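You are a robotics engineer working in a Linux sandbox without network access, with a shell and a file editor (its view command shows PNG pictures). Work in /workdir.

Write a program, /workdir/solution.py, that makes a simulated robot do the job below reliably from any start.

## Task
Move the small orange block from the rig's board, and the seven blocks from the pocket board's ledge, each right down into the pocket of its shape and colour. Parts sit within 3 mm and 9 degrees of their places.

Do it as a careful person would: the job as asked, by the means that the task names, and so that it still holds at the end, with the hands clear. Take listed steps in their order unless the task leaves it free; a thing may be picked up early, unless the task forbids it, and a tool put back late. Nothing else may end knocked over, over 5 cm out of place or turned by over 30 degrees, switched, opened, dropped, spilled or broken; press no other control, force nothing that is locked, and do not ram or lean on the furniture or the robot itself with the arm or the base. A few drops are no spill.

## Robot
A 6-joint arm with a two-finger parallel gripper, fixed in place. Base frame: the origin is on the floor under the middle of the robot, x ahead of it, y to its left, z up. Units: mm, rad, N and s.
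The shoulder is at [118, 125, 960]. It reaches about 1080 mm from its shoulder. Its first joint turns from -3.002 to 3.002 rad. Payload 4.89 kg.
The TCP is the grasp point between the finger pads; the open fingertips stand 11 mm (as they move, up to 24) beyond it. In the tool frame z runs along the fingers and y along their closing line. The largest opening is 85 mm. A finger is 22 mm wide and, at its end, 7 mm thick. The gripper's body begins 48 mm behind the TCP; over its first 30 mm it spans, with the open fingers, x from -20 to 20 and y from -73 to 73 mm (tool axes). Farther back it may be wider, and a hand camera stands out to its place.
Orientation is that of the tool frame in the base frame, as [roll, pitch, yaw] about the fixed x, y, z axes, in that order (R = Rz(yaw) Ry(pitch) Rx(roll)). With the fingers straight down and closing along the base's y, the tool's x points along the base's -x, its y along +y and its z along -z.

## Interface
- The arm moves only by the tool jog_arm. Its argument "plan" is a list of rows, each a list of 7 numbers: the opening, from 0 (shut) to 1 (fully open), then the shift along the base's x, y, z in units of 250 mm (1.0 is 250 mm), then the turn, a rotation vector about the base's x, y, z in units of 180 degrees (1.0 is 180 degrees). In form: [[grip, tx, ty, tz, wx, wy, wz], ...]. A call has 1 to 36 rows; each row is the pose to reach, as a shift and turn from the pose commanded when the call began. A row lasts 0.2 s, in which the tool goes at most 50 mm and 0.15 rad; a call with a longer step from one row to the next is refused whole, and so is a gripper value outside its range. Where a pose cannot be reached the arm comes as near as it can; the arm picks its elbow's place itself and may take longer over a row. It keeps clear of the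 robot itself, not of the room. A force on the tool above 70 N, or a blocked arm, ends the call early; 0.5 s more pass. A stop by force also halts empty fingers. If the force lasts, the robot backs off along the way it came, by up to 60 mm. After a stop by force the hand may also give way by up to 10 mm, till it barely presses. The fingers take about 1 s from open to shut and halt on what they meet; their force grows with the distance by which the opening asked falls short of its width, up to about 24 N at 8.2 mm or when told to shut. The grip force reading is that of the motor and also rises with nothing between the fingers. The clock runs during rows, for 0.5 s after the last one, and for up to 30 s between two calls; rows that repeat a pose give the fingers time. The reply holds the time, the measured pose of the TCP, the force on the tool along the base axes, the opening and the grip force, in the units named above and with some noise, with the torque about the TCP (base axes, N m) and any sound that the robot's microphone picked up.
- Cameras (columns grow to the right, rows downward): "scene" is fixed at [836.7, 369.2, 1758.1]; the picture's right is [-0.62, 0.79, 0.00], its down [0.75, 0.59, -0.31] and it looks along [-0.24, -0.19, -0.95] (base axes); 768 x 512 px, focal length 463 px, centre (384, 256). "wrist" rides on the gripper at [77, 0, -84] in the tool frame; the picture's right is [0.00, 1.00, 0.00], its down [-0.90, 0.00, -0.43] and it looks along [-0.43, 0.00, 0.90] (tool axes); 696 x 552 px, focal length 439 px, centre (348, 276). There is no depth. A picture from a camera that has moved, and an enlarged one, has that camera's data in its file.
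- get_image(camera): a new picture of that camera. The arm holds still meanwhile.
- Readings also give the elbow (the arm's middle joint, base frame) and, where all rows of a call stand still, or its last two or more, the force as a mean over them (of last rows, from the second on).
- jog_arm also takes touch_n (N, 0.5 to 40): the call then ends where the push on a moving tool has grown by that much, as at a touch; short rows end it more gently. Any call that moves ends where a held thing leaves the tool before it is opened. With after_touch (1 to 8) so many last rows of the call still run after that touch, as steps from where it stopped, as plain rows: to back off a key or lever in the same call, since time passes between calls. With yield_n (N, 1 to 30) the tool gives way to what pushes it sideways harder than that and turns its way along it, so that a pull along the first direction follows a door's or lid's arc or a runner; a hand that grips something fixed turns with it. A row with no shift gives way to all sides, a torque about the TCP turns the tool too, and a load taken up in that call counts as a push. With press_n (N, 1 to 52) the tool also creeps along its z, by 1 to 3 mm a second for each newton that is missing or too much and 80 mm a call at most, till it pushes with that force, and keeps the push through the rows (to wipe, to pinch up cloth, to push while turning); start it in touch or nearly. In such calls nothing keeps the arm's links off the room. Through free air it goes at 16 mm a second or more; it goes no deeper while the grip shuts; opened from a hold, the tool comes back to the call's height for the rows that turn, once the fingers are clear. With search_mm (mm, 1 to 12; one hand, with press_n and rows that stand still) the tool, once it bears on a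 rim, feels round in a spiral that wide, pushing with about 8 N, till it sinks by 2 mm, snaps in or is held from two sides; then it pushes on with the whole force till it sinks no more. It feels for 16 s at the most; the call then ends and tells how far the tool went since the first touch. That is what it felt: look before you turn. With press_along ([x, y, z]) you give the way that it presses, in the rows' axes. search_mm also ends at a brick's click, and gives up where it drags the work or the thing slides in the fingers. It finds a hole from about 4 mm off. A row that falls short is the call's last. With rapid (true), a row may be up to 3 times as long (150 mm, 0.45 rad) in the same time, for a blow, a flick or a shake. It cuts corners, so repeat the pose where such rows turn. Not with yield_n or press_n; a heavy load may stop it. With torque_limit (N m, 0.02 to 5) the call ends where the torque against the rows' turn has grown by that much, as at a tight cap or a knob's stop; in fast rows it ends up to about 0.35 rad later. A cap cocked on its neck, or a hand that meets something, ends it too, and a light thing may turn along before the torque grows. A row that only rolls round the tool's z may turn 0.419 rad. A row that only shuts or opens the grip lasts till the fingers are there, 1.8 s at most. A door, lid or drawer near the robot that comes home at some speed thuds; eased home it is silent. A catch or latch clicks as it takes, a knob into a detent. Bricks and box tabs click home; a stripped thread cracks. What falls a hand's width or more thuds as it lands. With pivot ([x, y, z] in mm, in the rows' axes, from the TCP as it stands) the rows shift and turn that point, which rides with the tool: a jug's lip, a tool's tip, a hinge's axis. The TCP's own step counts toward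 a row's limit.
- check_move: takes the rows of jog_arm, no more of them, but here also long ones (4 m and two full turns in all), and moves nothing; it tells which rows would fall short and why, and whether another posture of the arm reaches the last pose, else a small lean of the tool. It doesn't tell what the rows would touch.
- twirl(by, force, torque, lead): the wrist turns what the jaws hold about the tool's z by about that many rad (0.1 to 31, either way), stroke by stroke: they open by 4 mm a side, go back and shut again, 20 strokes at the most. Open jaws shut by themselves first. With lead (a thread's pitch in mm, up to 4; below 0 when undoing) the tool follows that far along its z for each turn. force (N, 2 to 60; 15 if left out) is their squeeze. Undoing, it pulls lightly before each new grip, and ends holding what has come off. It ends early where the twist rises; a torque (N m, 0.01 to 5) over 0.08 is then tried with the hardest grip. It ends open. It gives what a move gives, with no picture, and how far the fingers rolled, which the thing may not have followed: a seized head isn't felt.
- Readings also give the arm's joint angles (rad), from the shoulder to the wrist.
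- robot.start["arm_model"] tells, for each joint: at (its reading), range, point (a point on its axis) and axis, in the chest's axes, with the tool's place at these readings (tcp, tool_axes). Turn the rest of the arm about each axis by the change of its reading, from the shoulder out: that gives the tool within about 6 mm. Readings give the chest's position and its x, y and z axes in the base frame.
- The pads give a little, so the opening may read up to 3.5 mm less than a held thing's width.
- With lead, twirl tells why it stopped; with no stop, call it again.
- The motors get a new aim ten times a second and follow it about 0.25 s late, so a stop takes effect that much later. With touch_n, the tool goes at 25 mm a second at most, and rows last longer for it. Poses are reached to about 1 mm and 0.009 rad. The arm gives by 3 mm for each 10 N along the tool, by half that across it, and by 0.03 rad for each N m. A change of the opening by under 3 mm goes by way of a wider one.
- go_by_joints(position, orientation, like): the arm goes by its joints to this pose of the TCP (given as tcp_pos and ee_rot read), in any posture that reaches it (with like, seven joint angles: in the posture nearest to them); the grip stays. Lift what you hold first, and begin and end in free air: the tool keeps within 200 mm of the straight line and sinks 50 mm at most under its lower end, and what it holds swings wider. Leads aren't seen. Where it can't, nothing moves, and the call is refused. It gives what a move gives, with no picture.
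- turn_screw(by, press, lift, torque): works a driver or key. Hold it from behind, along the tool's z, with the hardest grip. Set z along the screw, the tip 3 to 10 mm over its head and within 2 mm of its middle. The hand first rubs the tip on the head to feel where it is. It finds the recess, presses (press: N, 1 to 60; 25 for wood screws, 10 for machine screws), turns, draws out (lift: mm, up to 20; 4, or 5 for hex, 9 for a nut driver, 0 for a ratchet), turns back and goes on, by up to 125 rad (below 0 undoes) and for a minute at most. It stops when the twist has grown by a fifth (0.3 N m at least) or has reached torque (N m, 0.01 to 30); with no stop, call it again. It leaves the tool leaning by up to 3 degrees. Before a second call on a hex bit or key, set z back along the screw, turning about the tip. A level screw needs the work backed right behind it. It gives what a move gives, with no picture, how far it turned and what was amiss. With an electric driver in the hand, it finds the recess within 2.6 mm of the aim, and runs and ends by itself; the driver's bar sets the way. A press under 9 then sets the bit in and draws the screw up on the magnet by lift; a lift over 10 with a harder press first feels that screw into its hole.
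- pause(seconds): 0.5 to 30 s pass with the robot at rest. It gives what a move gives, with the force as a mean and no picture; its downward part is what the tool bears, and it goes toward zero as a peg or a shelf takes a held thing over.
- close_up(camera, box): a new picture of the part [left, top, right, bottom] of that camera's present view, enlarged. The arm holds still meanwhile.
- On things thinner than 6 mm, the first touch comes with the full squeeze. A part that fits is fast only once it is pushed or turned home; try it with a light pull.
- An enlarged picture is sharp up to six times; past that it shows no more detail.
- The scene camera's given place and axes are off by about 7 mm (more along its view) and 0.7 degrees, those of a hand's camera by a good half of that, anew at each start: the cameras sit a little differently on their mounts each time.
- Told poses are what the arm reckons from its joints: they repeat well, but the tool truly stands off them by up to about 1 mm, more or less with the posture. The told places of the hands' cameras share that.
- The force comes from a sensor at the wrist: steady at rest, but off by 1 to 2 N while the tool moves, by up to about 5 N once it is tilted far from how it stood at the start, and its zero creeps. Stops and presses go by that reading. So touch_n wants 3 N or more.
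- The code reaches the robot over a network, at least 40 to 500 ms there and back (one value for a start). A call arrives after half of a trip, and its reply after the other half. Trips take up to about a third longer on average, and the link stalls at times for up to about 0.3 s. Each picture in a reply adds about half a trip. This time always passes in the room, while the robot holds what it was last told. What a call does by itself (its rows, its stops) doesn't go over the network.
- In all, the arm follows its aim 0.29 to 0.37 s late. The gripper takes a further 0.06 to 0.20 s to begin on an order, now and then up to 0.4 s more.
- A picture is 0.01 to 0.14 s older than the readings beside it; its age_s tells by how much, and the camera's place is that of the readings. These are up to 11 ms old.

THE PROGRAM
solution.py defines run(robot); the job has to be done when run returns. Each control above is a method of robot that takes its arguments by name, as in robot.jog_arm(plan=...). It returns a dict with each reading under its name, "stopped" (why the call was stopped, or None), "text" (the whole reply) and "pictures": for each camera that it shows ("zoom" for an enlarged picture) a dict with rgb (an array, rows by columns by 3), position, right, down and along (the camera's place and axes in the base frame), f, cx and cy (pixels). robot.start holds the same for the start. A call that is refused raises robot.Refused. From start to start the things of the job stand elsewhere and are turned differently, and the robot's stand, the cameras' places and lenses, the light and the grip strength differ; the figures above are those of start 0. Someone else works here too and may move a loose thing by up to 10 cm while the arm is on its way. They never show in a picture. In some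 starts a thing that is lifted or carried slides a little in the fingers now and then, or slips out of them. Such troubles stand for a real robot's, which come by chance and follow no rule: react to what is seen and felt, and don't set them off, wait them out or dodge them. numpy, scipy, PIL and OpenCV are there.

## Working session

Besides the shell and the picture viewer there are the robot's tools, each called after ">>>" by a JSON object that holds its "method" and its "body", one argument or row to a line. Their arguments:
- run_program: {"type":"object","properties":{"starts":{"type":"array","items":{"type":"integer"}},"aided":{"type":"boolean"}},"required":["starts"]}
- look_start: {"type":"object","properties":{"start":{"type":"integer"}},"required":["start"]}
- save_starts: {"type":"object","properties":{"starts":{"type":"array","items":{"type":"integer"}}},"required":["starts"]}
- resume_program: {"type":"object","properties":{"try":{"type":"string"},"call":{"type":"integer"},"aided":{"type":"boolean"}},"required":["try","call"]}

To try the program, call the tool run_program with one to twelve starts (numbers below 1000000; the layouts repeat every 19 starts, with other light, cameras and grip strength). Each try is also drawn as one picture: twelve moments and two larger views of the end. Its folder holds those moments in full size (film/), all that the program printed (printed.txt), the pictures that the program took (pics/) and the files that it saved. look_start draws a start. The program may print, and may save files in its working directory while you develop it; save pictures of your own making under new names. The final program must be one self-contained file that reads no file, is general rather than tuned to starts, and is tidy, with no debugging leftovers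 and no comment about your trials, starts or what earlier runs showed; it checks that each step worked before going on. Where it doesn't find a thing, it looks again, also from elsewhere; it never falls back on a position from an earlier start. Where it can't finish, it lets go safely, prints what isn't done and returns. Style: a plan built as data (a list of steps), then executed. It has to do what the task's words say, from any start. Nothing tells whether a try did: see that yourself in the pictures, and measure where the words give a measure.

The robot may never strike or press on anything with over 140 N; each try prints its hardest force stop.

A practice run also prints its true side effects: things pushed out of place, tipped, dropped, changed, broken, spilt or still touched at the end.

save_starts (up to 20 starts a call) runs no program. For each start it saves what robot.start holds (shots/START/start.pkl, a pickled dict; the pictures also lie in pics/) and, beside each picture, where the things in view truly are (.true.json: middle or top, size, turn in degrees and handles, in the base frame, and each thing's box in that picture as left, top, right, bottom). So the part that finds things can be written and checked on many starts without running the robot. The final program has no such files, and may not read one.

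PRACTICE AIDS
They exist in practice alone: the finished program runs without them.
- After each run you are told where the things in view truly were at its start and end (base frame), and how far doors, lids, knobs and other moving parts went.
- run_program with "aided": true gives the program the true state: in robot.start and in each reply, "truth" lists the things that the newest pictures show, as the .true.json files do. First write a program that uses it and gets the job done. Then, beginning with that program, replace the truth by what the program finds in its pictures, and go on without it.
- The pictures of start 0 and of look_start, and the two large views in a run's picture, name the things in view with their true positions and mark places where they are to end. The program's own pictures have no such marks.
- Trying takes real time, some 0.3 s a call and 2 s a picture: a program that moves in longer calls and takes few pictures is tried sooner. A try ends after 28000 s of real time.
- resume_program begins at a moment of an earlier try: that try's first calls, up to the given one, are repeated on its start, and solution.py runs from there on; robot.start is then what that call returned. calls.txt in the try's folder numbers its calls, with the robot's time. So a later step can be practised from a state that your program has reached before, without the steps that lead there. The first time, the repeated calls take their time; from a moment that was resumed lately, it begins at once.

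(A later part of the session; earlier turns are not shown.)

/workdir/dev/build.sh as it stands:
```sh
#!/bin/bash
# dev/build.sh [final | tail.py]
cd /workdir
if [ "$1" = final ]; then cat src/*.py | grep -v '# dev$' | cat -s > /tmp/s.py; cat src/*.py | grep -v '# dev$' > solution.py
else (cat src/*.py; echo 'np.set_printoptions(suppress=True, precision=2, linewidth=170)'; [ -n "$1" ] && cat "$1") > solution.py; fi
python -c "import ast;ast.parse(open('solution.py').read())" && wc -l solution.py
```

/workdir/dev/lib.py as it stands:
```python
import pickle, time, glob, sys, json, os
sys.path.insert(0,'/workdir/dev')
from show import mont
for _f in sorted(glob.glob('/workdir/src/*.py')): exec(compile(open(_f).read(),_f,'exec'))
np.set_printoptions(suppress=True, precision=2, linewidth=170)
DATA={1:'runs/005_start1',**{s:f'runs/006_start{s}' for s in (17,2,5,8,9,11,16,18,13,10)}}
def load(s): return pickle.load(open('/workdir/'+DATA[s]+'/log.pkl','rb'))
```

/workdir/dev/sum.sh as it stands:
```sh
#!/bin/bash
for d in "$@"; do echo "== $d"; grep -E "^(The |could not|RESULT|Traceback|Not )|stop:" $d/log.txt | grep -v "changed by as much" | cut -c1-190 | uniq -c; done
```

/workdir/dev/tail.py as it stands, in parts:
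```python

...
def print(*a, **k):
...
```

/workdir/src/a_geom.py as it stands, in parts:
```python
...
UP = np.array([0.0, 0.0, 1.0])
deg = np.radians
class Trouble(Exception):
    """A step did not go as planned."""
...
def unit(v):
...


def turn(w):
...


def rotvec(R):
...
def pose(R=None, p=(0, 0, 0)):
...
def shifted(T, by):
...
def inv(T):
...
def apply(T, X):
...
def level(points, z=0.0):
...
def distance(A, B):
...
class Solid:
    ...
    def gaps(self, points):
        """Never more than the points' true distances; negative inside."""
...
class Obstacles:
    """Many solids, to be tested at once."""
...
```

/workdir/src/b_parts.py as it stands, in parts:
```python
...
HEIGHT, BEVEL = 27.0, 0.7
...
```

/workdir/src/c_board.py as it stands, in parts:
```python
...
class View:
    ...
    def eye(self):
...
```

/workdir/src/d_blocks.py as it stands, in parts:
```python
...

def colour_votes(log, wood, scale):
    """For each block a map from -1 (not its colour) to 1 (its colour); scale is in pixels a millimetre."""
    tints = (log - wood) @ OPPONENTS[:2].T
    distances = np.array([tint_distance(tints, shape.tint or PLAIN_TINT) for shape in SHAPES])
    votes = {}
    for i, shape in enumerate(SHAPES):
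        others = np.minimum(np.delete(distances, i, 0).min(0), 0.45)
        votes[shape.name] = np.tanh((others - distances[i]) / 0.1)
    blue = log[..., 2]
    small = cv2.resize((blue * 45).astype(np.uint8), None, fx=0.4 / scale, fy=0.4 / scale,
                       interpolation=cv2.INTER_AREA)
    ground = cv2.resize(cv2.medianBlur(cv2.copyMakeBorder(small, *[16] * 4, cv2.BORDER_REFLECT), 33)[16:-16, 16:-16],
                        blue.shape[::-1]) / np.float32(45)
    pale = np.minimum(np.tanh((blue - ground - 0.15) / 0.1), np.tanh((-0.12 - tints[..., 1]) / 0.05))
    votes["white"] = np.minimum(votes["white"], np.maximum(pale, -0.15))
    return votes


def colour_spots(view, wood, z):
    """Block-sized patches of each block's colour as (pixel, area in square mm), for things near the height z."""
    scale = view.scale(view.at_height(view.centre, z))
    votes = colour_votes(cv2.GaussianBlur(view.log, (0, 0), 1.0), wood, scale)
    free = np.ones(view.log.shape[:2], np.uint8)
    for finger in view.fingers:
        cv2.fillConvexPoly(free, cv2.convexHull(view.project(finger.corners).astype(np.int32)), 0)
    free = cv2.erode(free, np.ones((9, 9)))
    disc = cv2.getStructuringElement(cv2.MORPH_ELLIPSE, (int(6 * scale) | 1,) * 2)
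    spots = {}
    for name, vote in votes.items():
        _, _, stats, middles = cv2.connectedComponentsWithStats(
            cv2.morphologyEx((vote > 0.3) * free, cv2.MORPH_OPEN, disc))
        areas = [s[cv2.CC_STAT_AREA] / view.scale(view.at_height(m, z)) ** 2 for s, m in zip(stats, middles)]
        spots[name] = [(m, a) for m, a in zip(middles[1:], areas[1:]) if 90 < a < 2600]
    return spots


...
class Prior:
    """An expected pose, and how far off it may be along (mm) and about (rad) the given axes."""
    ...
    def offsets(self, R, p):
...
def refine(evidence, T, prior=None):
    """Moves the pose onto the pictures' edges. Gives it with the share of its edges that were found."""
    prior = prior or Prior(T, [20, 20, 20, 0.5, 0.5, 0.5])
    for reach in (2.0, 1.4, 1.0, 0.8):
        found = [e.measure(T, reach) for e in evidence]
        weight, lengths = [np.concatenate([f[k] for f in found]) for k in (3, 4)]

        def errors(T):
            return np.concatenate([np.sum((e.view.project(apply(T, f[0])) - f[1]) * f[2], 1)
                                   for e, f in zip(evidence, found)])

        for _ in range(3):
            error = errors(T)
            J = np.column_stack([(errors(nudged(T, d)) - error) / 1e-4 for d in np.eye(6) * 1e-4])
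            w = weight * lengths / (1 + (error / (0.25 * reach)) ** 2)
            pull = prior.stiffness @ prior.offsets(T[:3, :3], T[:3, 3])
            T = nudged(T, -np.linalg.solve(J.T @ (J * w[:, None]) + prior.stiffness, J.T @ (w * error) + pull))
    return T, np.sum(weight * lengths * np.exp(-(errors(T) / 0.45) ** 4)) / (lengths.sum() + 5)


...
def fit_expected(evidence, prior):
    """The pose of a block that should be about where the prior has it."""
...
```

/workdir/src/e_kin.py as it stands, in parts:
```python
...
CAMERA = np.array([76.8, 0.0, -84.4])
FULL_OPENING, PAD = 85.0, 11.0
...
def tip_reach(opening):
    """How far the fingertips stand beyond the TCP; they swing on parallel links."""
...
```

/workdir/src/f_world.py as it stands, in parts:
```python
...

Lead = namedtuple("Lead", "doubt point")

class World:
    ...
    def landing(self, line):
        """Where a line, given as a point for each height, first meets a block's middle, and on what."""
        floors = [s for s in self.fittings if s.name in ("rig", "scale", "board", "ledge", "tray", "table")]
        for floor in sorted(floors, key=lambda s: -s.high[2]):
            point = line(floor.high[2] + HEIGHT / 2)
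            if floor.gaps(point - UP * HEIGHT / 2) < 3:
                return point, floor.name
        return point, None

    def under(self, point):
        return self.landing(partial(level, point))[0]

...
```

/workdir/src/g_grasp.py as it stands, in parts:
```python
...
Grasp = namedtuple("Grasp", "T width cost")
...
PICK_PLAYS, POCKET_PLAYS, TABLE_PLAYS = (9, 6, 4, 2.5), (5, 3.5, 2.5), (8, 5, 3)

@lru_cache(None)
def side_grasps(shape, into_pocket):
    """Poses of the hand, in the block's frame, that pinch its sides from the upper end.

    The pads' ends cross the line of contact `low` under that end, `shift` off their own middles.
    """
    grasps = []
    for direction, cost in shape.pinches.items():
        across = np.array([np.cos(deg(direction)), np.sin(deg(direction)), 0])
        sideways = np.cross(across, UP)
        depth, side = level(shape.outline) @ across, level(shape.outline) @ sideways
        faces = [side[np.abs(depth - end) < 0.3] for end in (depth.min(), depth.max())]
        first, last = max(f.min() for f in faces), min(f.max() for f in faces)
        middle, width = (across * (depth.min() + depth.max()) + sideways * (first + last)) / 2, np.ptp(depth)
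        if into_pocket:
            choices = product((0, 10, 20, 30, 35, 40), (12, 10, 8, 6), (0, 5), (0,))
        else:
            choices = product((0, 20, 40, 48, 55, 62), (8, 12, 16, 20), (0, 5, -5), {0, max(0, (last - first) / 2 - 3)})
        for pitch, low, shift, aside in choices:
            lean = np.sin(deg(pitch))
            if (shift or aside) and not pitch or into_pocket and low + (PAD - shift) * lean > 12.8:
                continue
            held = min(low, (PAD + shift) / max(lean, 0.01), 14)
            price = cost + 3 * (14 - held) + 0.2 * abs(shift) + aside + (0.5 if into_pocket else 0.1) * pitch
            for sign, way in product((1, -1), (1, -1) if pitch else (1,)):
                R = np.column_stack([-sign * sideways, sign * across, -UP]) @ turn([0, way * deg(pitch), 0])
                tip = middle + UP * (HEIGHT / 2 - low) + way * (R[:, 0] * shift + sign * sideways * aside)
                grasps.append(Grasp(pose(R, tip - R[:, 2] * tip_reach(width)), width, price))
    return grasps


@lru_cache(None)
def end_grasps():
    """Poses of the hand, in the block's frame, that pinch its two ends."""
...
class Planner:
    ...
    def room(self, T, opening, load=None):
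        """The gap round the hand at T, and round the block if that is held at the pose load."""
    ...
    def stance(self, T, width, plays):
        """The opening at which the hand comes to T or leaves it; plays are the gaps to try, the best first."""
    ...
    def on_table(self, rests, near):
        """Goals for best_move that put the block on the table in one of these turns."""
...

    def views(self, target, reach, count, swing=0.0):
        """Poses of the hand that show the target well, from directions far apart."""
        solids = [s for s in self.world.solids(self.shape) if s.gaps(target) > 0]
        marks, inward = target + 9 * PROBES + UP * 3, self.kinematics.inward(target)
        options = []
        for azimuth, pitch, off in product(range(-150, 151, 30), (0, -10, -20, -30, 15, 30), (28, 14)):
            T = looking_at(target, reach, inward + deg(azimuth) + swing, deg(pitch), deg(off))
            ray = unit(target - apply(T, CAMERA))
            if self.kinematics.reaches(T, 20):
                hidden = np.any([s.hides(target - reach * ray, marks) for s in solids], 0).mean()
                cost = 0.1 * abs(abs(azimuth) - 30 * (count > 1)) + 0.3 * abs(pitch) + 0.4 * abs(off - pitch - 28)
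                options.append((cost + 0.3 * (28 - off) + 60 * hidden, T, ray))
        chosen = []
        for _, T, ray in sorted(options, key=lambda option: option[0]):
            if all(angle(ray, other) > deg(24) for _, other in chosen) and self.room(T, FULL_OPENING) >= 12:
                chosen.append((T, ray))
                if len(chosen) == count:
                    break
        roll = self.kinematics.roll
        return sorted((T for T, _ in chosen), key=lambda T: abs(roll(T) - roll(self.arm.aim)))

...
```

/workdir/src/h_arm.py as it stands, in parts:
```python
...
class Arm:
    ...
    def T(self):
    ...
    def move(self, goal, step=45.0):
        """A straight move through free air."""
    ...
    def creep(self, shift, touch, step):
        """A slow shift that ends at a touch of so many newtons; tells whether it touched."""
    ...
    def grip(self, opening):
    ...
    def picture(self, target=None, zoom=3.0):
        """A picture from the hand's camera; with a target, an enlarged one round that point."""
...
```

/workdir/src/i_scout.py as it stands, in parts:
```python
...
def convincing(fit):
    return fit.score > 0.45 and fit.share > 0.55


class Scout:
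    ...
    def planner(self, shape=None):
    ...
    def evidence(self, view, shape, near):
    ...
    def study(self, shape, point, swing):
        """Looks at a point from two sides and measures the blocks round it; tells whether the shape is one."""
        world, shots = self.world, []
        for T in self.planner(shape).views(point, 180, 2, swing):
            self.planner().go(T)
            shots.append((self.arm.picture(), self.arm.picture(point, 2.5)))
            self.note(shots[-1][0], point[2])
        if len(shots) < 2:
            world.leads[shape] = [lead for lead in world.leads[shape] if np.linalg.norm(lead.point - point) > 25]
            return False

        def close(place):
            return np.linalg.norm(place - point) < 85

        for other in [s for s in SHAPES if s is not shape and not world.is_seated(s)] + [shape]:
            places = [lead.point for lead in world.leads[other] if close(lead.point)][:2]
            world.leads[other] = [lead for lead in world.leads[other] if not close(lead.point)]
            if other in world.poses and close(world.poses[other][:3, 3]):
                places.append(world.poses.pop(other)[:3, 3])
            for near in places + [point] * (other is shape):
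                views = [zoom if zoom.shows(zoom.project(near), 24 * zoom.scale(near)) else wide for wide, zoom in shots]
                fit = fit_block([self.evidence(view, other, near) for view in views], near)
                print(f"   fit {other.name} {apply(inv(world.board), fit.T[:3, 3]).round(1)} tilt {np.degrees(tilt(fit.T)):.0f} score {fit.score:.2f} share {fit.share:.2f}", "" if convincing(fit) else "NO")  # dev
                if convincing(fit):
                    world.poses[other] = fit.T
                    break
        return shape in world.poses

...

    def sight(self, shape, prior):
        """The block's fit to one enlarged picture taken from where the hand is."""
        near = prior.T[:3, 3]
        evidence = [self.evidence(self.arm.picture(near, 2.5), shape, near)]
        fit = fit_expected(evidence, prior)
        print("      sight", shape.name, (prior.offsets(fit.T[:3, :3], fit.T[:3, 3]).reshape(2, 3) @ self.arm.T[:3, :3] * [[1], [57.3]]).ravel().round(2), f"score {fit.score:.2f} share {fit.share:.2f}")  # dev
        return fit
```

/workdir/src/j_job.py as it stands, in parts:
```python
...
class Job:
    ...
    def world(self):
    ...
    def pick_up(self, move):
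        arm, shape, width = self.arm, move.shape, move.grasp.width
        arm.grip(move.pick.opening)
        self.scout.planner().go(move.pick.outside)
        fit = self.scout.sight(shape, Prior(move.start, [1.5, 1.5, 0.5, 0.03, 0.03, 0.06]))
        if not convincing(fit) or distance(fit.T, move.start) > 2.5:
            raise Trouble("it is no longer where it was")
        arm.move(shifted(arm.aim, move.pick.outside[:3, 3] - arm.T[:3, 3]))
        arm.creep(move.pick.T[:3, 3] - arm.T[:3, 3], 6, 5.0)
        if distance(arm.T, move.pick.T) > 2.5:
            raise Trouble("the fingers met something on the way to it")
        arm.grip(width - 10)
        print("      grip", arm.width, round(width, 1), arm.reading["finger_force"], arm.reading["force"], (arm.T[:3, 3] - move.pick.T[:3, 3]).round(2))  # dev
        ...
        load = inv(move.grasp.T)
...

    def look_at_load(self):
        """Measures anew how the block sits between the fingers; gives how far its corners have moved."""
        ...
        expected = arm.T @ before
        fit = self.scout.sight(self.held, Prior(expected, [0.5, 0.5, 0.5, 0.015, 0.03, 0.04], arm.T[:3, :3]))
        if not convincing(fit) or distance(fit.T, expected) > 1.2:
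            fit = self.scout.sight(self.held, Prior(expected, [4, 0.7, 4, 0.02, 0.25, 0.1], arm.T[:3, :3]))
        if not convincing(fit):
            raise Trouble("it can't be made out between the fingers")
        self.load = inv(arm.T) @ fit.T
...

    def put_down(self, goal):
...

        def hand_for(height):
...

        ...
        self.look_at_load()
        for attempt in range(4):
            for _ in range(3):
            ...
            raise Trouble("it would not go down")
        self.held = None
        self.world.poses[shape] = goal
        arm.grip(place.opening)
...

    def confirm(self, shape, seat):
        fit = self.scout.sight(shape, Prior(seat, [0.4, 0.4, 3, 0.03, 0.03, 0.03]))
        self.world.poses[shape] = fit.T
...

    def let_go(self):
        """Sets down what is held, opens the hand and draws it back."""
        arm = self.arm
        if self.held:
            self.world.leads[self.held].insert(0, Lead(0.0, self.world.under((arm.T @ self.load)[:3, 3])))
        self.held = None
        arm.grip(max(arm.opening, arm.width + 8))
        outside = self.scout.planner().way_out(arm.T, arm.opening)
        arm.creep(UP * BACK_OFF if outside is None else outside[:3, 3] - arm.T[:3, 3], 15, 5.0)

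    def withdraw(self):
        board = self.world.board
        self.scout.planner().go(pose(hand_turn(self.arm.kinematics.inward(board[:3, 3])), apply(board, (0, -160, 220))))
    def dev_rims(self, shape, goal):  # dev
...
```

View /workdir/dev/v.png

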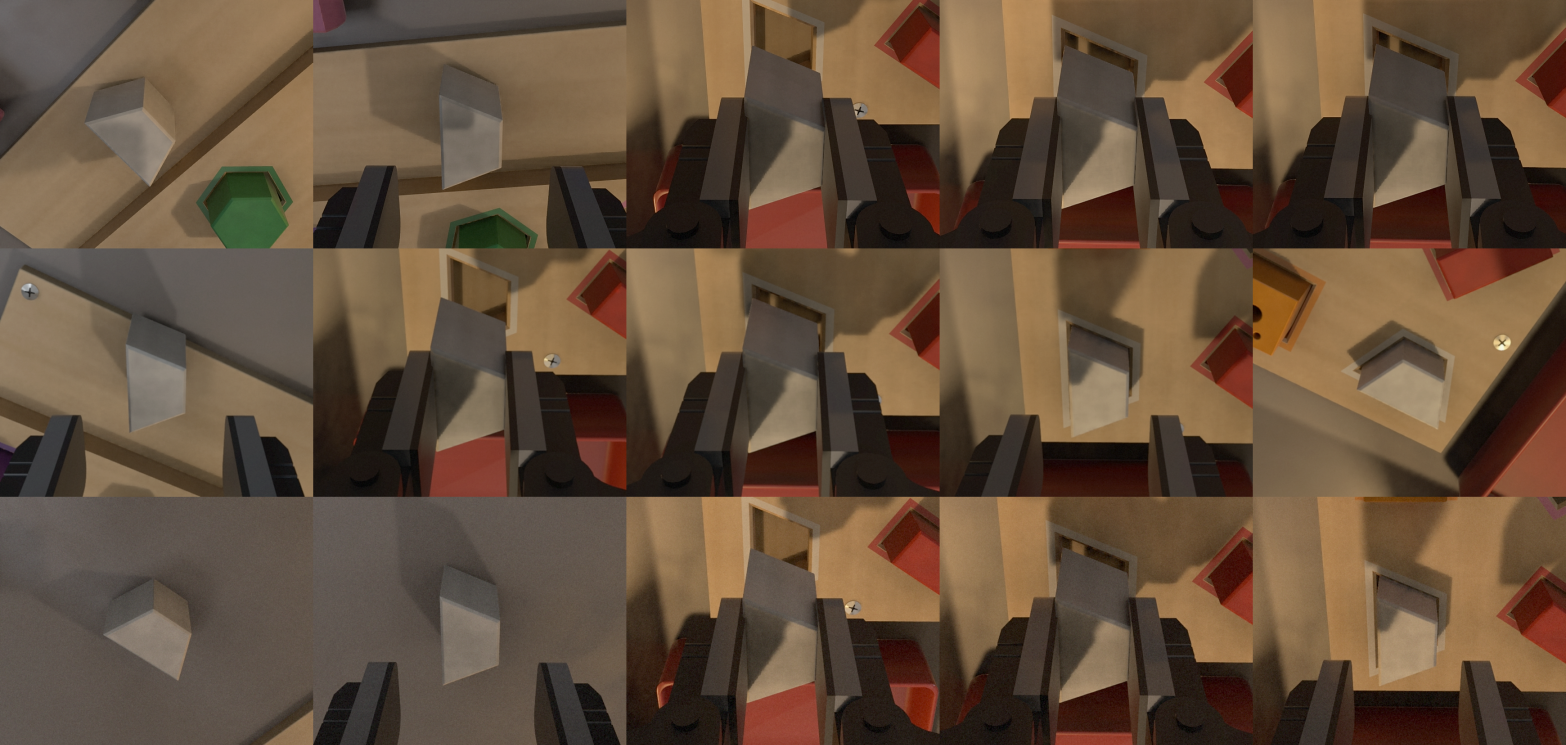

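```bash
cd /workdir; python - <<'E'
def sub(p,*pairs):
    s=open(p).read()
    for a,b in pairs:
        assert a in s,(p,a)
        s=s.replace(a,b)
    open(p,'w').write(s)
open('dev/sub.py','w').write('''def sub(p,*pairs):
    s=open(p).read()
    for a,b in pairs:
        assert a in s,(p,a)
        s=s.replace(a,b)
    open(p,'w').write(s)
def between(p,a,b,new):
    s=open(p).read(); i=s.index(a); j=s.index(b,i) if b else len(s)
    open(p,'w').write(s[:i]+new+s[j:])
''')
exec(open('dev/sub.py').read())
between('src/d_blocks.py','    blue = log[..., 2]','    return votes','''    blue, warmth = log[..., 2], tints[..., 1]
    brighter, colder = blue - surroundings(blue, scale), surroundings(warmth, scale) - warmth
    pale = np.maximum(np.tanh((brighter - 0.15) / 0.1), 0.6 * np.tanh(np.minimum(colder - 0.15, brighter + 0.3) / 0.06))
    pale = np.minimum(pale, np.tanh((-0.12 - warmth) / 0.05))
    votes["white"] = np.minimum(votes["white"], np.maximum(pale, -0.15))
''')
sub('src/d_blocks.py',('def colour_votes(','''def surroundings(image, scale):
    """The median over 80 mm round each pixel."""
    small = cv2.resize(image, None, fx=0.4 / scale, fy=0.4 / scale, interpolation=cv2.INTER_AREA)
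    levels = np.pad(np.clip((small - small.min()) * 60, 0, 255).astype(np.uint8), 16, "reflect")
    return cv2.resize(cv2.medianBlur(levels, 33)[16:-16, 16:-16] / np.float32(60) + small.min(), image.shape[::-1])


def colour_votes('''),
('/ (lengths.sum() + 5)','/ max(lengths.sum(), 60 * len(evidence))'))
between('src/g_grasp.py','@lru_cache(None)\ndef side_grasps','@lru_cache(None)\ndef end_grasps','''@lru_cache(None)
def side_grasps(shape, into_pocket):
    """Poses of the hand, in the block's frame, that pinch its sides from the upper end."""
    if into_pocket:
        choices = list(product((0, 10, 20, 30, 35, 40), (12, 10.5, 9, 7.5, 6), (0, 2, 4)))
    else:
        choices = list(product((0, 20, 40, 48, 55, 62), (8, 12, 16), (-12, -10, -8, -6, -3, 0, 3, 6)))
    grasps = []
    for direction, cost in shape.pinches.items():
        across = np.array([np.cos(deg(direction)), np.sin(deg(direction)), 0])
        sideways = np.cross(across, UP)
        depth, side = level(shape.outline) @ across, level(shape.outline) @ sideways
        faces = [side[np.abs(depth - end) < 0.3] for end in (depth.min(), depth.max())]
        first, last = max(f.min() for f in faces), min(f.max() for f in faces)
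        middle, width = (across * (depth.min() + depth.max()) + sideways * (first + last)) / 2, np.ptp(depth)
        beside, under = np.meshgrid(np.linspace(-0.5, 0.5, 9) * np.clip(last - first, 0, 2 * PAD - 1), np.arange(0.5, 27))
        for pitch, low, ahead in choices:
            c, s = np.cos(deg(pitch)), np.sin(deg(pitch))
            covered = ((np.abs((beside - ahead) * c - (under - low) * s) < PAD)
                       & ((beside - ahead) * s + (under - low) * c < 0))
            length, breadth = covered.sum(0).max(), covered.any(0).mean()
            if length < 6 or breadth < 0.3 or ahead and not pitch or into_pocket and low + PAD * s > 12.8:
                continue
            price = (cost + 3 * max(0, 14 - length) + 15 * (1 - breadth) + 0.3 * abs(ahead)
                     + (0.5 if into_pocket else 0.1) * pitch)
            for sign, way in product((1, -1), (1, -1) if pitch else (1,)):
                R = np.column_stack([-sign * sideways, sign * across, -UP]) @ turn([0, way * deg(pitch), 0])
                tip = middle + UP * (HEIGHT / 2 - low) - way * sign * ahead * sideways
                grasps.append(Grasp(pose(R, tip - R[:, 2] * tip_reach(width)), width, price))
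    return grasps


''')
sub('src/g_grasp.py',('''    def views(self''','''    def resting_place(self, T, load):
        """Where a block that is held badly can be left: standing if the hand can do that, else as it is."""
        grasp = Grasp(inv(load), self.arm.holding, 0)
        for rests in ([np.eye(3)], [(T @ load)[:3, :3]]):
            goals = self.on_table(rests, T[:3, 3])(grasp)
            for _, goal in sorted(goals, key=lambda g: g[0] + np.linalg.norm(rotvec(g[1][:3, :3] @ (T @ load)[:3, :3].T))):
                if self.stance(goal @ grasp.T, grasp.width, TABLE_PLAYS):
                    return goal
        raise Trouble("there is no place to leave it")

    def views(self'''))
sub('src/f_world.py',('''    def under(self''','''    def bears(self, shape, T):
        """Whether a block could rest at T: it touches something and is not sunk into a floor."""
        wires, solids = apply(T, shape.wires), self.solids(shape)
        over_board = any(s.name == "board" and s.gaps(T[:3, 3] - UP * 16) < 0 for s in solids)
        floors = Obstacles([s for s in solids if s.name in FLOORS and not (over_board and s.name in ("board", "ledge"))])
        return floors.room(wires, 0.0) > -3.5 and Obstacles(solids).room(wires, 0.0) < 3

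    def under(self'''),
('''if s.name in ("rig", "scale", "board", "ledge", "tray", "table")]''','if s.name in FLOORS]'),
('Lead = named','FLOORS = ("rig", "scale", "board", "ledge", "tray", "table")\nLead = named'))
sub('src/i_scout.py',('fit.score > 0.45 and fit.share > 0.55','fit.score > 0.25 and fit.share > 0.66'),
('''            places = [lead.point for lead in world.leads[other] if close(lead.point)][:2]
''','''            places = [lead.point for rank, lead in enumerate(world.leads[other][:3])
                      if close(lead.point) and (other is shape or rank == 0 and lead.doubt < 1.5)]
'''),
('''            for near in places + [point] * (other is shape):
''','''            places += [point] * (other is shape)
            for near in [p for i, p in enumerate(places) if all(np.linalg.norm(p - q) > 8 for q in places[:i])]:
'''),
('''"" if convincing(fit) else "NO")  # dev
                if convincing(fit):''','''"" if convincing(fit) else "NO", "" if world.bears(other, fit.T) else "UNBORNE")  # dev
                dump("fit", other, views, near, self.wood, world, fit)  # dev
                if convincing(fit) and world.bears(other, fit.T):'''))
between('src/i_scout.py','    def sight(',None,'''    def glimpse(self, shape, T):
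        """The evidence in one enlarged picture, taken from where the hand is, of a block expected at T."""
        return [self.evidence(self.arm.picture(T[:3, 3], 2.5), shape, T[:3, 3])]

    def sight(self, evidence, prior, tag=""):
        fit = fit_expected(evidence, prior)
        print("      sight", tag, evidence[0].shape.name, (prior.offsets(fit.T[:3, :3], fit.T[:3, 3]).reshape(2, 3) @ self.arm.T[:3, :3] * [[1], [57.3]]).ravel().round(2), f"score {fit.score:.2f} share {fit.share:.2f}")  # dev
        dump(tag, evidence[0].shape, [evidence[0].view], prior.T, self.wood, self.world, fit, self.arm.T)  # dev
        return fit
''')
sub('src/j_job.py',
('self.scout.sight(shape, Prior(move.start, [1.5, 1.5, 0.5, 0.03, 0.03, 0.06]))','self.scout.sight(self.scout.glimpse(shape, move.start), Prior(move.start, [1.5, 1.5, 0.5, 0.03, 0.03, 0.06]), "pre")'),
('self.scout.sight(shape, Prior(seat, [0.4, 0.4, 3, 0.03, 0.03, 0.03]))','self.scout.sight(self.scout.glimpse(shape, seat), Prior(seat, [0.4, 0.4, 3, 0.03, 0.03, 0.03]), "seat")'))
between('src/j_job.py','        fit = self.scout.sight(self.held, Prior(expected, [0.5','        if not convincing(fit):\n            raise Trouble("it can','''        evidence = self.scout.glimpse(self.held, expected)
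        fit = self.scout.sight(evidence, Prior(expected, [4, 0.7, 4, 0.02, 0.25, 0.1], arm.T[:3, :3]), "loose")
        steady = self.scout.sight(evidence, Prior(expected, [0.3, 0.5, 0.3, 0.015, 0.03, 0.04], arm.T[:3, :3]), "tight")
        if steady.share > fit.share - 0.07 and distance(steady.T, expected) < 1.2:
            fit = steady
''')
between('src/j_job.py','        for attempt in range(4):','    def confirm(','''        for probe in (0.0, 0.0, 1.3, -1.3):
            for _ in range(3):
                place = planner.stance(hand_for(3.0 if sunk else 0.5), arm.holding, POCKET_PLAYS if sunk else TABLE_PLAYS)
                if place is None:
                    raise Trouble("it sits badly between the fingers")
                arm.move(hand_for(sunk + 4), 15.0)
                if self.look_at_load() < 1.2:
                    break
            if sunk: self.dev_rims(shape, goal)  # dev
            foot = (0, 0, -HEIGHT / 2)
            mark = apply(goal, foot) + probe * unit(level(goal[:3, 3] - apply(arm.T, CAMERA)))
            for _ in range(2):
                off = level(mark - apply(arm.T @ self.load, foot))
                if np.linalg.norm(off) > 0.25:
                    arm.move(shifted(arm.aim, off))
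            touched = arm.creep(UP * (goal[2, 3] - (arm.T @ self.load)[2, 3] - (3.0 if sunk else 1.0)), 12 if sunk else 4, 1.5)
            short = (arm.T @ self.load)[2, 3] - goal[2, 3]
            print("      down", touched, "off", off.round(2), "end", (apply(arm.T @ self.load, foot) - apply(goal, foot)).round(2), arm.reading["force"])  # dev
            if short < 5:
                break
            arm.creep(UP * (sunk + 4 - short), 20, 3.0)
        else:
            raise Trouble("it would not go down")
        self.held = None
        self.world.poses[shape] = goal
        arm.grip(place.opening)
        arm.move(shifted(arm.aim, place.outside[:3, 3] - place.T[:3, 3]), 12.0)
        if sunk:
            self.confirm(shape, goal)

''')
between('src/j_job.py','        arm = self.arm\n        if self.held:','        self.held = None\n        arm.grip(max','''        arm = self.arm
        if self.held and arm.width > arm.holding / 2:
            try:
                arm.creep(UP * 25, 20, 5.0)
                return self.put_down(self.scout.planner(self.held).resting_place(arm.T, self.load))
            except Trouble as trouble:
                print(f"Setting it down: {trouble}.")
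        if self.held:
            self.world.leads[self.held].insert(0, Lead(0.0, self.world.under((arm.T @ self.load)[:3, 3])))
''')
E
cat >> dev/tail.py <<'E'

import pickle
_n = [0]
def dump(tag, shape, views, near, wood, world, fit, hand=None):
    _n[0] += 1
    if tag == 'tight': return
    pickle.dump(dict(tag=tag, shape=shape.name, near=near, wood=wood, fit=tuple(fit), hand=hand, board=world.board, corner=world.board @ world.corner,
        poses={s.name: T for s, T in world.poses.items()},
        views=[dict({k: x for k, x in v.__dict__.items() if k not in ('log', 'fingers')}, fingers=[f.__dict__ for f in v.fingers]) for v in views]), open(f'd{_n[0]:03d}_{tag}_{shape.name}.pkl', 'wb'))
E
dev/build.sh dev/tail.py; python dev/t11.py 5 8 11 16 17 18 9 13| grep -v "red into"; python dev/t9.py | grep -v cam,bias | python -c "
import sys,re
for l in sys.stdin:
    print(l.split()[0:3], [m for m in re.findall(r'whi:\S+',l)], [m for m in re.findall(r'\[whi \[\s*(-?\d+)\s+(-?\d+)\] (\d+)\]',l) if int(m[1])<-55 ])"
```

```text
1517 solution.py
start 5 [-49.  85.]
   orange into_pocket views 2 w22 cost 14 pick open 18 c0 pitch -10.0 roll 0 place open 10 c0 pitch -10.0 t 0.04 0.08
   purple stand_up views 2 w28 cost 30 pick open 18 c1 pitch -43.0 roll 0 place open 16 c2 pitch 48.0 t 0.11 0.21
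   pink stand_up views 2 w30 cost 30 pick open 18 c0 pitch -43.0 roll 8 place open 16 c2 pitch 48.0 t 0.12 0.41
start 8 [-50.02  92.  ]
   orange into_pocket views 2 w22 cost 14 pick open 18 c0 pitch -9.0 roll -0 place open 10 c0 pitch -10.0 t 0.05 0.16
   white stand_up views 2 w18 cost 18 pick open 18 c4 pitch -44.0 roll -24 place open 16 c0 pitch 40.0 t 0.12 0.48
start 11 [-78.04  91.27]
   orange into_pocket views 2 w22 cost 14 pick open 18 c0 pitch -10.0 roll 0 place open 10 c0 pitch -10.0 t 0.05 0.17
   yellow into_pocket views 2 w19 cost 12 pick open 18 c0 pitch -1.0 roll 1 place open 10 c0 pitch 0.0 t 0.12 0.13
   blue stand_up views 2 w26 cost 4 pick open 18 c0 pitch -49.0 roll -0 place open 16 c0 pitch 40.0 t 0.11 0.53
start 16 [-50.89  86.97]
   white stand_up views 2 w32 cost 39 pick open 18 c0 pitch 49.0 roll -0 place open 16 c0 pitch -40.0 t 0.11 0.42
start 17 [-32.01  90.63]
   orange into_pocket views 2 w22 cost 27 pick open 18 c0 pitch -35.0 roll -0 place open 10 c5 pitch -35.0 t 0.02 0.08
start 18 [-36.94  88.45]
   orange into_pocket views 2 w22 cost 14 pick open 18 c0 pitch -10.0 roll -0 place open 10 c0 pitch -10.0 t 0.04 0.16
   yellow stand_up views 2 w19 cost 29 pick open 12 c12 pitch 44.0 roll -24 place open 16 c0 pitch -40.0 t 0.12 0.29
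start 9 [-52.19  79.04]
   orange into_pocket views 2 w22 cost 14 pick open 18 c1 pitch 20.0 roll -0 place open 10 c6 pitch 20.0 t 0.08 0.10
   white into_pocket views 2 w18 cost 15 pick open 18 c6 pitch -1.0 roll 1 place open 10 c0 pitch 0.0 t 0.12 0.24
start 13 [-62.  93.]
   orange into_pocket views 2 w22 cost 14 pick open 18 c0 pitch 20.0 roll 1 place open 10 c6 pitch 20.0 t 0.09 0.10
   pink into_pocket views 2 w20 cost 6 pick open 18 c3 pitch -1.0 roll 0 place open 10 c4 pitch 0.0 t 0.11 0.02
['1', 'missing', 'set()'] ['whi:13/455', 'whi:7/459'] [('119', '-62', '300'), ('-185', '-153', '319'), ('-81', '-87', '358')]
['17', 'missing', 'set()'] ['whi:11/474'] [('76', '-83', '466')]
['2', 'missing', 'set()'] ['whi:13/450', 'whi:8/418'] [('-328', '-59', '1481'), ('114', '-67', '388'), ('-119', '-57', '1469')]
['5', 'missing', 'set()'] ['whi:3/598'] [('117', '-65', '216'), ('-94', '-101', '235')]
['8', 'missing', 'set()'] ['whi:10/503', 'whi:9/365'] [('-169', '-182', '539'), ('-185', '-125', '164'), ('-90', '-84', '174')]
['9', 'missing', 'set()'] ['whi:6/678'] [('117', '-61', '351')]
['11', 'missing', 'set()'] ['whi:10/442', 'whi:7/453'] [('-320', '-65', '1475'), ('-84', '-101', '289')]
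['16', 'missing', 'set()'] ['whi:10/808', 'whi:6/785'] [('115', '-66', '290')]
['18', 'missing', 'set()'] ['whi:11/471', 'whi:4/448'] [('-296', '-97', '256'), ('115', '-69', '223'), ('-88', '-93', '188')]
['13', 'missing', 'set()'] ['whi:10/431', 'whi:4/428'] [('112', '-65', '157')]
['10', 'missing', 'set()'] ['whi:3/502', 'whi:9/453'] [('-315', '-58', '1527'), ('-81', '-93', '325')]
```

```bash
cd /workdir; python - <<'E'
exec(open('dev/sub.py').read())
sub('src/d_blocks.py',('np.tanh((brighter - 0.15) / 0.1), 0.6 * np.tanh','np.tanh((brighter - 0.13) / 0.1), 0.45 * np.tanh'),('(vote > 0.3)','(vote > 0.46)'))
E
dev/build.sh dev/tail.py; python dev/t9.py | grep -v cam,bias | python -c "
import sys,re
for l in sys.stdin:
    print(l.split()[0:3], [m for m in re.findall(r'whi:\S+',l)], [m for m in re.findall(r'\[whi \[\s*(-?\d+)\s+(-?\d+)\] (\d+)\]',l) if int(m[1])<-55 ])"
```

```text
1517 solution.py
['1', 'missing', 'set()'] ['whi:13/455', 'whi:7/459'] [('-185', '-153', '319')]
['17', 'missing', 'set()'] ['whi:12/425'] [('75', '-83', '459')]
['2', 'missing', 'set()'] ['whi:13/447', 'whi:8/424'] []
['5', 'missing', 'set()'] ['whi:8/393'] []
['8', 'missing', 'set()'] ['whi:10/502', 'whi:9/365'] [('-169', '-182', '541'), ('-185', '-125', '164')]
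['9', 'missing', 'set()'] ['whi:12/384'] []
['11', 'missing', 'set()'] ['whi:10/442', 'whi:7/455'] []
['16', 'missing', 'set()'] ['whi:9/802', 'whi:6/783'] []
['18', 'missing', 'set()'] ['whi:11/471', 'whi:4/449'] []
['13', 'missing', 'set()'] ['whi:10/432', 'whi:4/429'] []
['10', 'missing', 'set()'] ['whi:3/502', 'whi:9/453'] []
```

>>> {"method": "run_program", "body": {
  "starts": [2,17,16,11,9,10],
  "aided": true
}}

```text
start 2: the program ran to its end; ended at 327 s after 230 calls; force stops 0; side effects: none; picture: runs/010_start2/film.png
truly, at the start (base frame, mm): small orange block middle [672.0, 578.0, 833.0], turned 51.0 degrees; green six-sided block middle [265.0, 428.0, 773.0], turned -118.0 degrees; blue round block middle [413.0, 503.0, 779.0], turned -57.0 degrees; red oblong block middle [468.0, 397.0, 777.0], turned 5.0 degrees; yellow diamond block middle [411.0, 362.0, 773.0], turned -92.0 degrees; purple five-sided block middle [500.0, 358.0, 773.0], turned 18.0 degrees; white tapered block middle [550.0, 274.0, 773.0], turned -160.0 degrees; pink half-round block middle [615.0, 258.0, 776.0], turned -112.0 degrees; flat digital scale tare button middle [784.0, 226.0, 779.0], slid to -0.0 (shut 0.0, open 2.0); brass hex nut middle [863.0, 127.0, 785.0], turned -43.0 degrees; M8 thread gauge middle [863.0, 127.0, 777.0], turned -43.0 degrees; flat digital scale middle [806.0, 325.0, 769.0], turned -45.0 degrees; M6 thread gauge middle [919.0, 71.0, 777.0], turned -46.0 degrees
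truly, at the end (base frame, mm): small orange block middle [602.0, 459.0, 777.0], turned 45.0 degrees; green six-sided block middle [605.0, 382.0, 777.0], turned -149.0 degrees; blue round block middle [682.0, 379.0, 777.0], turned -77.0 degrees; red oblong block middle [526.0, 461.0, 777.0], turned 9.0 degrees; yellow diamond block middle [642.0, 418.0, 777.0], turned -75.0 degrees; purple five-sided block middle [645.0, 343.0, 777.0], turned 45.0 degrees; white tapered block middle [563.0, 498.0, 777.0], turned 136.0 degrees; pink half-round block middle [565.0, 421.0, 777.0], turned -104.0 degrees; red reject tray middle [499.0, 553.0, 774.0], turned -45.0 degrees; flat digital scale tare button middle [784.0, 226.0, 779.0], slid to -0.0 (shut 0.0, open 2.0); green pass tray middle [445.0, 607.0, 774.0], turned -45.0 degrees; flat digital scale middle [806.0, 325.0, 769.0], turned -45.0 degrees
truly, parts that move: flat digital scale tare button slides from 0 (shut) to 2 (open) mm: -0 at the start, -0 to -0 on the way, -0 at the end
seated 8

start 17: the program ran to its end; ended at 349 s after 255 calls; force stops 0; side effects: none; picture: runs/010_start17/film.png
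truly, at the start (base frame, mm): small orange block middle [742.0, 725.0, 833.0], turned 95.0 degrees; green six-sided block middle [468.0, 631.0, 779.0], turned 16.0 degrees; blue round block middle [508.0, 460.0, 773.0], turned 95.0 degrees; red oblong block middle [452.0, 543.0, 773.0], turned 6.0 degrees; yellow diamond block middle [589.0, 503.0, 779.0], turned 101.0 degrees; purple five-sided block middle [584.0, 402.0, 773.0], turned -78.0 degrees; white tapered block middle [682.0, 418.0, 779.0], turned 71.0 degrees; pink half-round block middle [713.0, 268.0, 773.0], turned -4.0 degrees; flat digital scale tare button middle [890.0, 332.0, 779.0], slid to -0.0 (shut 0.0, open 2.0); brass hex nut middle [969.0, 234.0, 785.0], turned -43.0 degrees; M8 thread gauge middle [969.0, 234.0, 777.0], turned -43.0 degrees
truly, at the end (base frame, mm): small orange block middle [708.0, 564.0, 777.0], turned 45.0 degrees; green six-sided block middle [712.0, 488.0, 777.0], turned -30.0 degrees; blue round block middle [787.0, 486.0, 777.0], turned 82.0 degrees; red oblong block middle [632.0, 567.0, 777.0], turned 10.0 degrees; yellow diamond block middle [748.0, 524.0, 777.0], turned 106.0 degrees; purple five-sided block middle [751.0, 449.0, 777.0], turned 45.0 degrees; white tapered block middle [669.0, 604.0, 777.0], turned 135.0 degrees; pink half-round block middle [671.0, 528.0, 777.0], turned -106.0 degrees; red reject tray middle [605.0, 659.0, 774.0], turned -45.0 degrees; flat digital scale tare button middle [890.0, 332.0, 779.0], slid to -0.0 (shut 0.0, open 2.0); green pass tray middle [551.0, 714.0, 774.0], turned -45.0 degrees; flat digital scale middle [912.0, 432.0, 769.0], turned -45.0 degrees
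truly, parts that move: flat digital scale tare button slides from 0 (shut) to 2 (open) mm: -0 at the start, -0 to -0 on the way, -0 at the end
seated 8

start 16: the program ran to its end; ended at 374 s after 269 calls; force stops 0; side effects: none; picture: runs/010_start16/film.png
truly, at the start (base frame, mm): small orange block middle [681.0, 531.0, 833.0], turned -70.0 degrees; green six-sided block middle [322.0, 467.0, 773.0], turned -24.0 degrees; blue round block middle [436.0, 492.0, 779.0], turned 74.0 degrees; red oblong block middle [484.0, 305.0, 773.0], turned 101.0 degrees; yellow diamond block middle [459.0, 396.0, 773.0], turned -100.0 degrees; purple five-sided block middle [557.0, 357.0, 779.0], turned -48.0 degrees; white tapered block middle [577.0, 281.0, 769.0], turned -153.0 degrees; pink half-round block middle [579.0, 227.0, 773.0], turned 34.0 degrees; flat digital scale tare button middle [820.0, 190.0, 779.0], slid to -0.0 (shut 0.0, open 2.0); flat digital scale middle [841.0, 290.0, 769.0], turned -45.0 degrees
truly, at the end (base frame, mm): small orange block middle [638.0, 423.0, 777.0], turned -45.0 degrees; green six-sided block middle [640.0, 346.0, 777.0], turned -30.0 degrees; blue round block middle [717.0, 344.0, 777.0], turned 54.0 degrees; red oblong block middle [561.0, 425.0, 777.0], turned -170.0 degrees; yellow diamond block middle [677.0, 383.0, 777.0], turned -75.0 degrees; purple five-sided block middle [680.0, 307.0, 777.0], turned 45.0 degrees; white tapered block middle [598.0, 463.0, 777.0], turned 135.0 degrees; pink half-round block middle [601.0, 387.0, 777.0], turned -105.0 degrees; red reject tray middle [535.0, 518.0, 774.0], turned -45.0 degrees; flat digital scale tare button middle [820.0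, 190.0, 779.0], slid to -0.0 (shut 0.0, open 2.0); green pass tray middle [480.0, 572.0, 774.0], turned -45.0 degrees; flat digital scale middle [841.0, 290.0, 769.0], turned -45.0 degrees
truly, parts that move: flat digital scale tare button slides from 0 (shut) to 2 (open) mm: -0 at the start, -0 to -0 on the way, -0 at the end
seated 8

start 11: the program ran to its end; ended at 382 s after 251 calls; force stops 0; side effects: none; picture: runs/010_start11/film.png
truly, at the start (base frame, mm): small orange block middle [682.0, 660.0, 833.0], turned -97.0 degrees; green six-sided block middle [358.0, 405.0, 773.0], turned -141.0 degrees; blue round block middle [389.0, 526.0, 773.0], turned -45.0 degrees; red oblong block middle [379.0, 451.0, 773.0], turned -123.0 degrees; yellow diamond block middle [516.0, 488.0, 779.0], turned -60.0 degrees; purple five-sided block middle [466.0, 394.0, 773.0], turned 6.0 degrees; white tapered block middle [501.0, 353.0, 773.0], turned 118.0 degrees; pink half-round block middle [583.0, 235.0, 773.0], turned 40.0 degrees; red reject tray middle [535.0, 588.0, 774.0], turned -45.0 degrees
truly, at the end (base frame, mm): small orange block middle [638.0, 493.0, 777.0], turned -135.0 degrees; green six-sided block middle [641.0, 417.0, 777.0], turned -149.0 degrees; blue round block middle [717.0, 414.0, 777.0], turned -44.0 degrees; red oblong block middle [562.0, 496.0, 777.0], turned -171.0 degrees; yellow diamond block middle [677.0, 454.0, 777.0], turned -75.0 degrees; purple five-sided block middle [680.0, 379.0, 777.0], turned 46.0 degrees; white tapered block middle [599.0, 533.0, 777.0], turned 135.0 degrees; pink half-round block middle [601.0, 457.0, 777.0], turned -106.0 degrees; red reject tray middle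 [535.0, 588.0, 774.0], turned -45.0 degrees; flat digital scale tare button middle [820.0, 261.0, 779.0], slid to -0.0 (shut 0.0, open 2.0); green pass tray middle [480.0, 643.0, 774.0], turned -45.0 degrees; flat digital scale middle [841.0, 361.0, 769.0], turned -45.0 degrees
truly, parts that move: flat digital scale tare button slides from 0 (shut) to 2 (open) mm: -0 at the start, -0 to -0 on the way, -0 at the end
seated 8

start 9: the program ran to its end; ended at 368 s after 259 calls; force stops 0; side effects: none; picture: runs/010_start9/film.png
truly, at the start (base frame, mm): small orange block middle [656.0, 617.0, 833.0], turned -118.0 degrees; green six-sided block middle [371.0, 391.0, 773.0], turned 67.0 degrees; blue round block middle [463.0, 471.0, 777.0], turned 178.0 degrees; red oblong block middle [467.0, 342.0, 773.0], turned 175.0 degrees; yellow diamond block middle [571.0, 290.0, 773.0], turned 87.0 degrees; purple five-sided block middle [580.0, 415.0, 779.0], turned -59.0 degrees; white tapered block middle [652.0, 347.0, 779.0], turned 142.0 degrees; pink half-round block middle [660.0, 233.0, 773.0], turned 24.0 degrees
truly, at the end (base frame, mm): small orange block middle [673.0, 459.0, 777.0], turned -135.0 degrees; green six-sided block middle [677.0, 382.0, 777.0], turned -150.0 degrees; blue round block middle [753.0, 379.0, 777.0], turned 156.0 degrees; red oblong block middle [597.0, 461.0, 777.0], turned -170.0 degrees; yellow diamond block middle [713.0, 418.0, 777.0], turned 105.0 degrees; purple five-sided block middle [715.0, 343.0, 777.0], turned 45.0 degrees; white tapered block middle [634.0, 498.0, 777.0], turned 135.0 degrees; pink half-round block middle [636.0, 422.0, 777.0], turned -106.0 degrees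; red reject tray middle [570.0, 553.0, 774.0], turned -45.0 degrees; flat digital scale tare button middle [855.0, 226.0, 779.0], slid to -0.0 (shut 0.0, open 2.0); green pass tray middle [515.0, 607.0, 774.0], turned -45.0 degrees; flat digital scale middle [877.0, 325.0, 769.0], turned -45.0 degrees
truly, parts that move: flat digital scale tare button slides from 0 (shut) to 2 (open) mm: -0 at the start, -0 to -0 on the way, -0 at the end
seated 8

start 10: the program ran to its end; ended at 334 s after 237 calls; force stops 0; side effects: none; picture: runs/010_start10/film.png
truly, at the start (base frame, mm): small orange block middle [532.0, 559.0, 833.0], turned -99.0 degrees; green six-sided block middle [263.0, 418.0, 773.0], turned 66.0 degrees; blue round block middle [383.0, 482.0, 779.0], turned -152.0 degrees; red oblong block middle [336.0, 380.0, 773.0], turned -98.0 degrees; yellow diamond block middle [363.0, 344.0, 773.0], turned -134.0 degrees; purple five-sided block middle [390.0, 302.0, 773.0], turned -167.0 degrees; white tapered block middle [325.0, 304.0, 773.0], turned 131.0 degrees; pink half-round block middle [524.0, 192.0, 773.0], turned 19.0 degrees; black hex nut middle [179.0, 698.0, 767.0], turned -25.0 degrees; undersize washer middle [206.0, 670.0, 765.0], turned -45.0 degrees; thin hex bolt middle [147.0, 725.0, 768.0], turned 33.0 degrees; blue goods tray middle [191.0, 714.0, 771.0], turned -45.0 degrees; large washer middle [233.0, 700.0, 765.0], turned -45.0 degrees; long hex bolt middle [176.0, 757.0, 769.0], turned 55.0 degrees; pen middle [53.0, 831.0, 765.0], turned -49.0 degrees; clear lot key middle [181.0, 844.0, 804.0], slid to -0.0 (shut 0.0, open 4.0)
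truly, at the end (base frame, mm): small orange block middle [568.0, 423.0, 777.0], turned -135.0 degrees; green six-sided block middle [570.0, 347.0, 777.0], turned 31.0 degrees; blue round block middle [646.0, 343.0, 777.0], turned -169.0 degrees; red oblong block middle [490.0, 426.0, 777.0], turned -171.0 degrees; yellow diamond block middle [607.0, 384.0, 777.0], turned -75.0 degrees; purple five-sided block middle [608.0, 308.0, 777.0], turned 45.0 degrees; white tapered block middle [528.0, 462.0, 777.0], turned 135.0 degrees; pink half-round block middle [530.0, 386.0, 777.0], turned -106.0 degrees; red reject tray middle [464.0, 518.0, 774.0], turned -45.0 degrees; flat digital scale tare button middle [749.0, 190.0, 779.0], slid to -0.0 (shut 0.0, open 2.0); green pass tray middle [409.0, 572.0, 774.0], turned -45.0 degrees; flat digital scale middle [771.0, 290.0, 769.0], turned -45.0 degrees
truly, parts that move: clear lot key slides from 0 (shut) to 4 (open) mm: -0 at the start, -0 to -0 on the way, -0 at the end; flat digital scale tare button slides from 0 (shut) to 2 (open) mm: -0 at the start, -0 to -0 on the way, -0 at the end
seated 8
```

```bash
cd /workdir; dev/sum.sh runs/010*
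```

```text
== runs/010_start10
      1 RESULT seated 8 real 582s cpu 24
== runs/010_start11
      1 RESULT seated 8 real 627s cpu 26
== runs/010_start16
      1 RESULT seated 8 real 649s cpu 26
== runs/010_start17
      1 RESULT seated 8 real 605s cpu 24
== runs/010_start2
      1 RESULT seated 8 real 570s cpu 23
== runs/010_start9
      1 The green block: it sits badly between the fingers.
      1 RESULT seated 8 real 630s cpu 29
```

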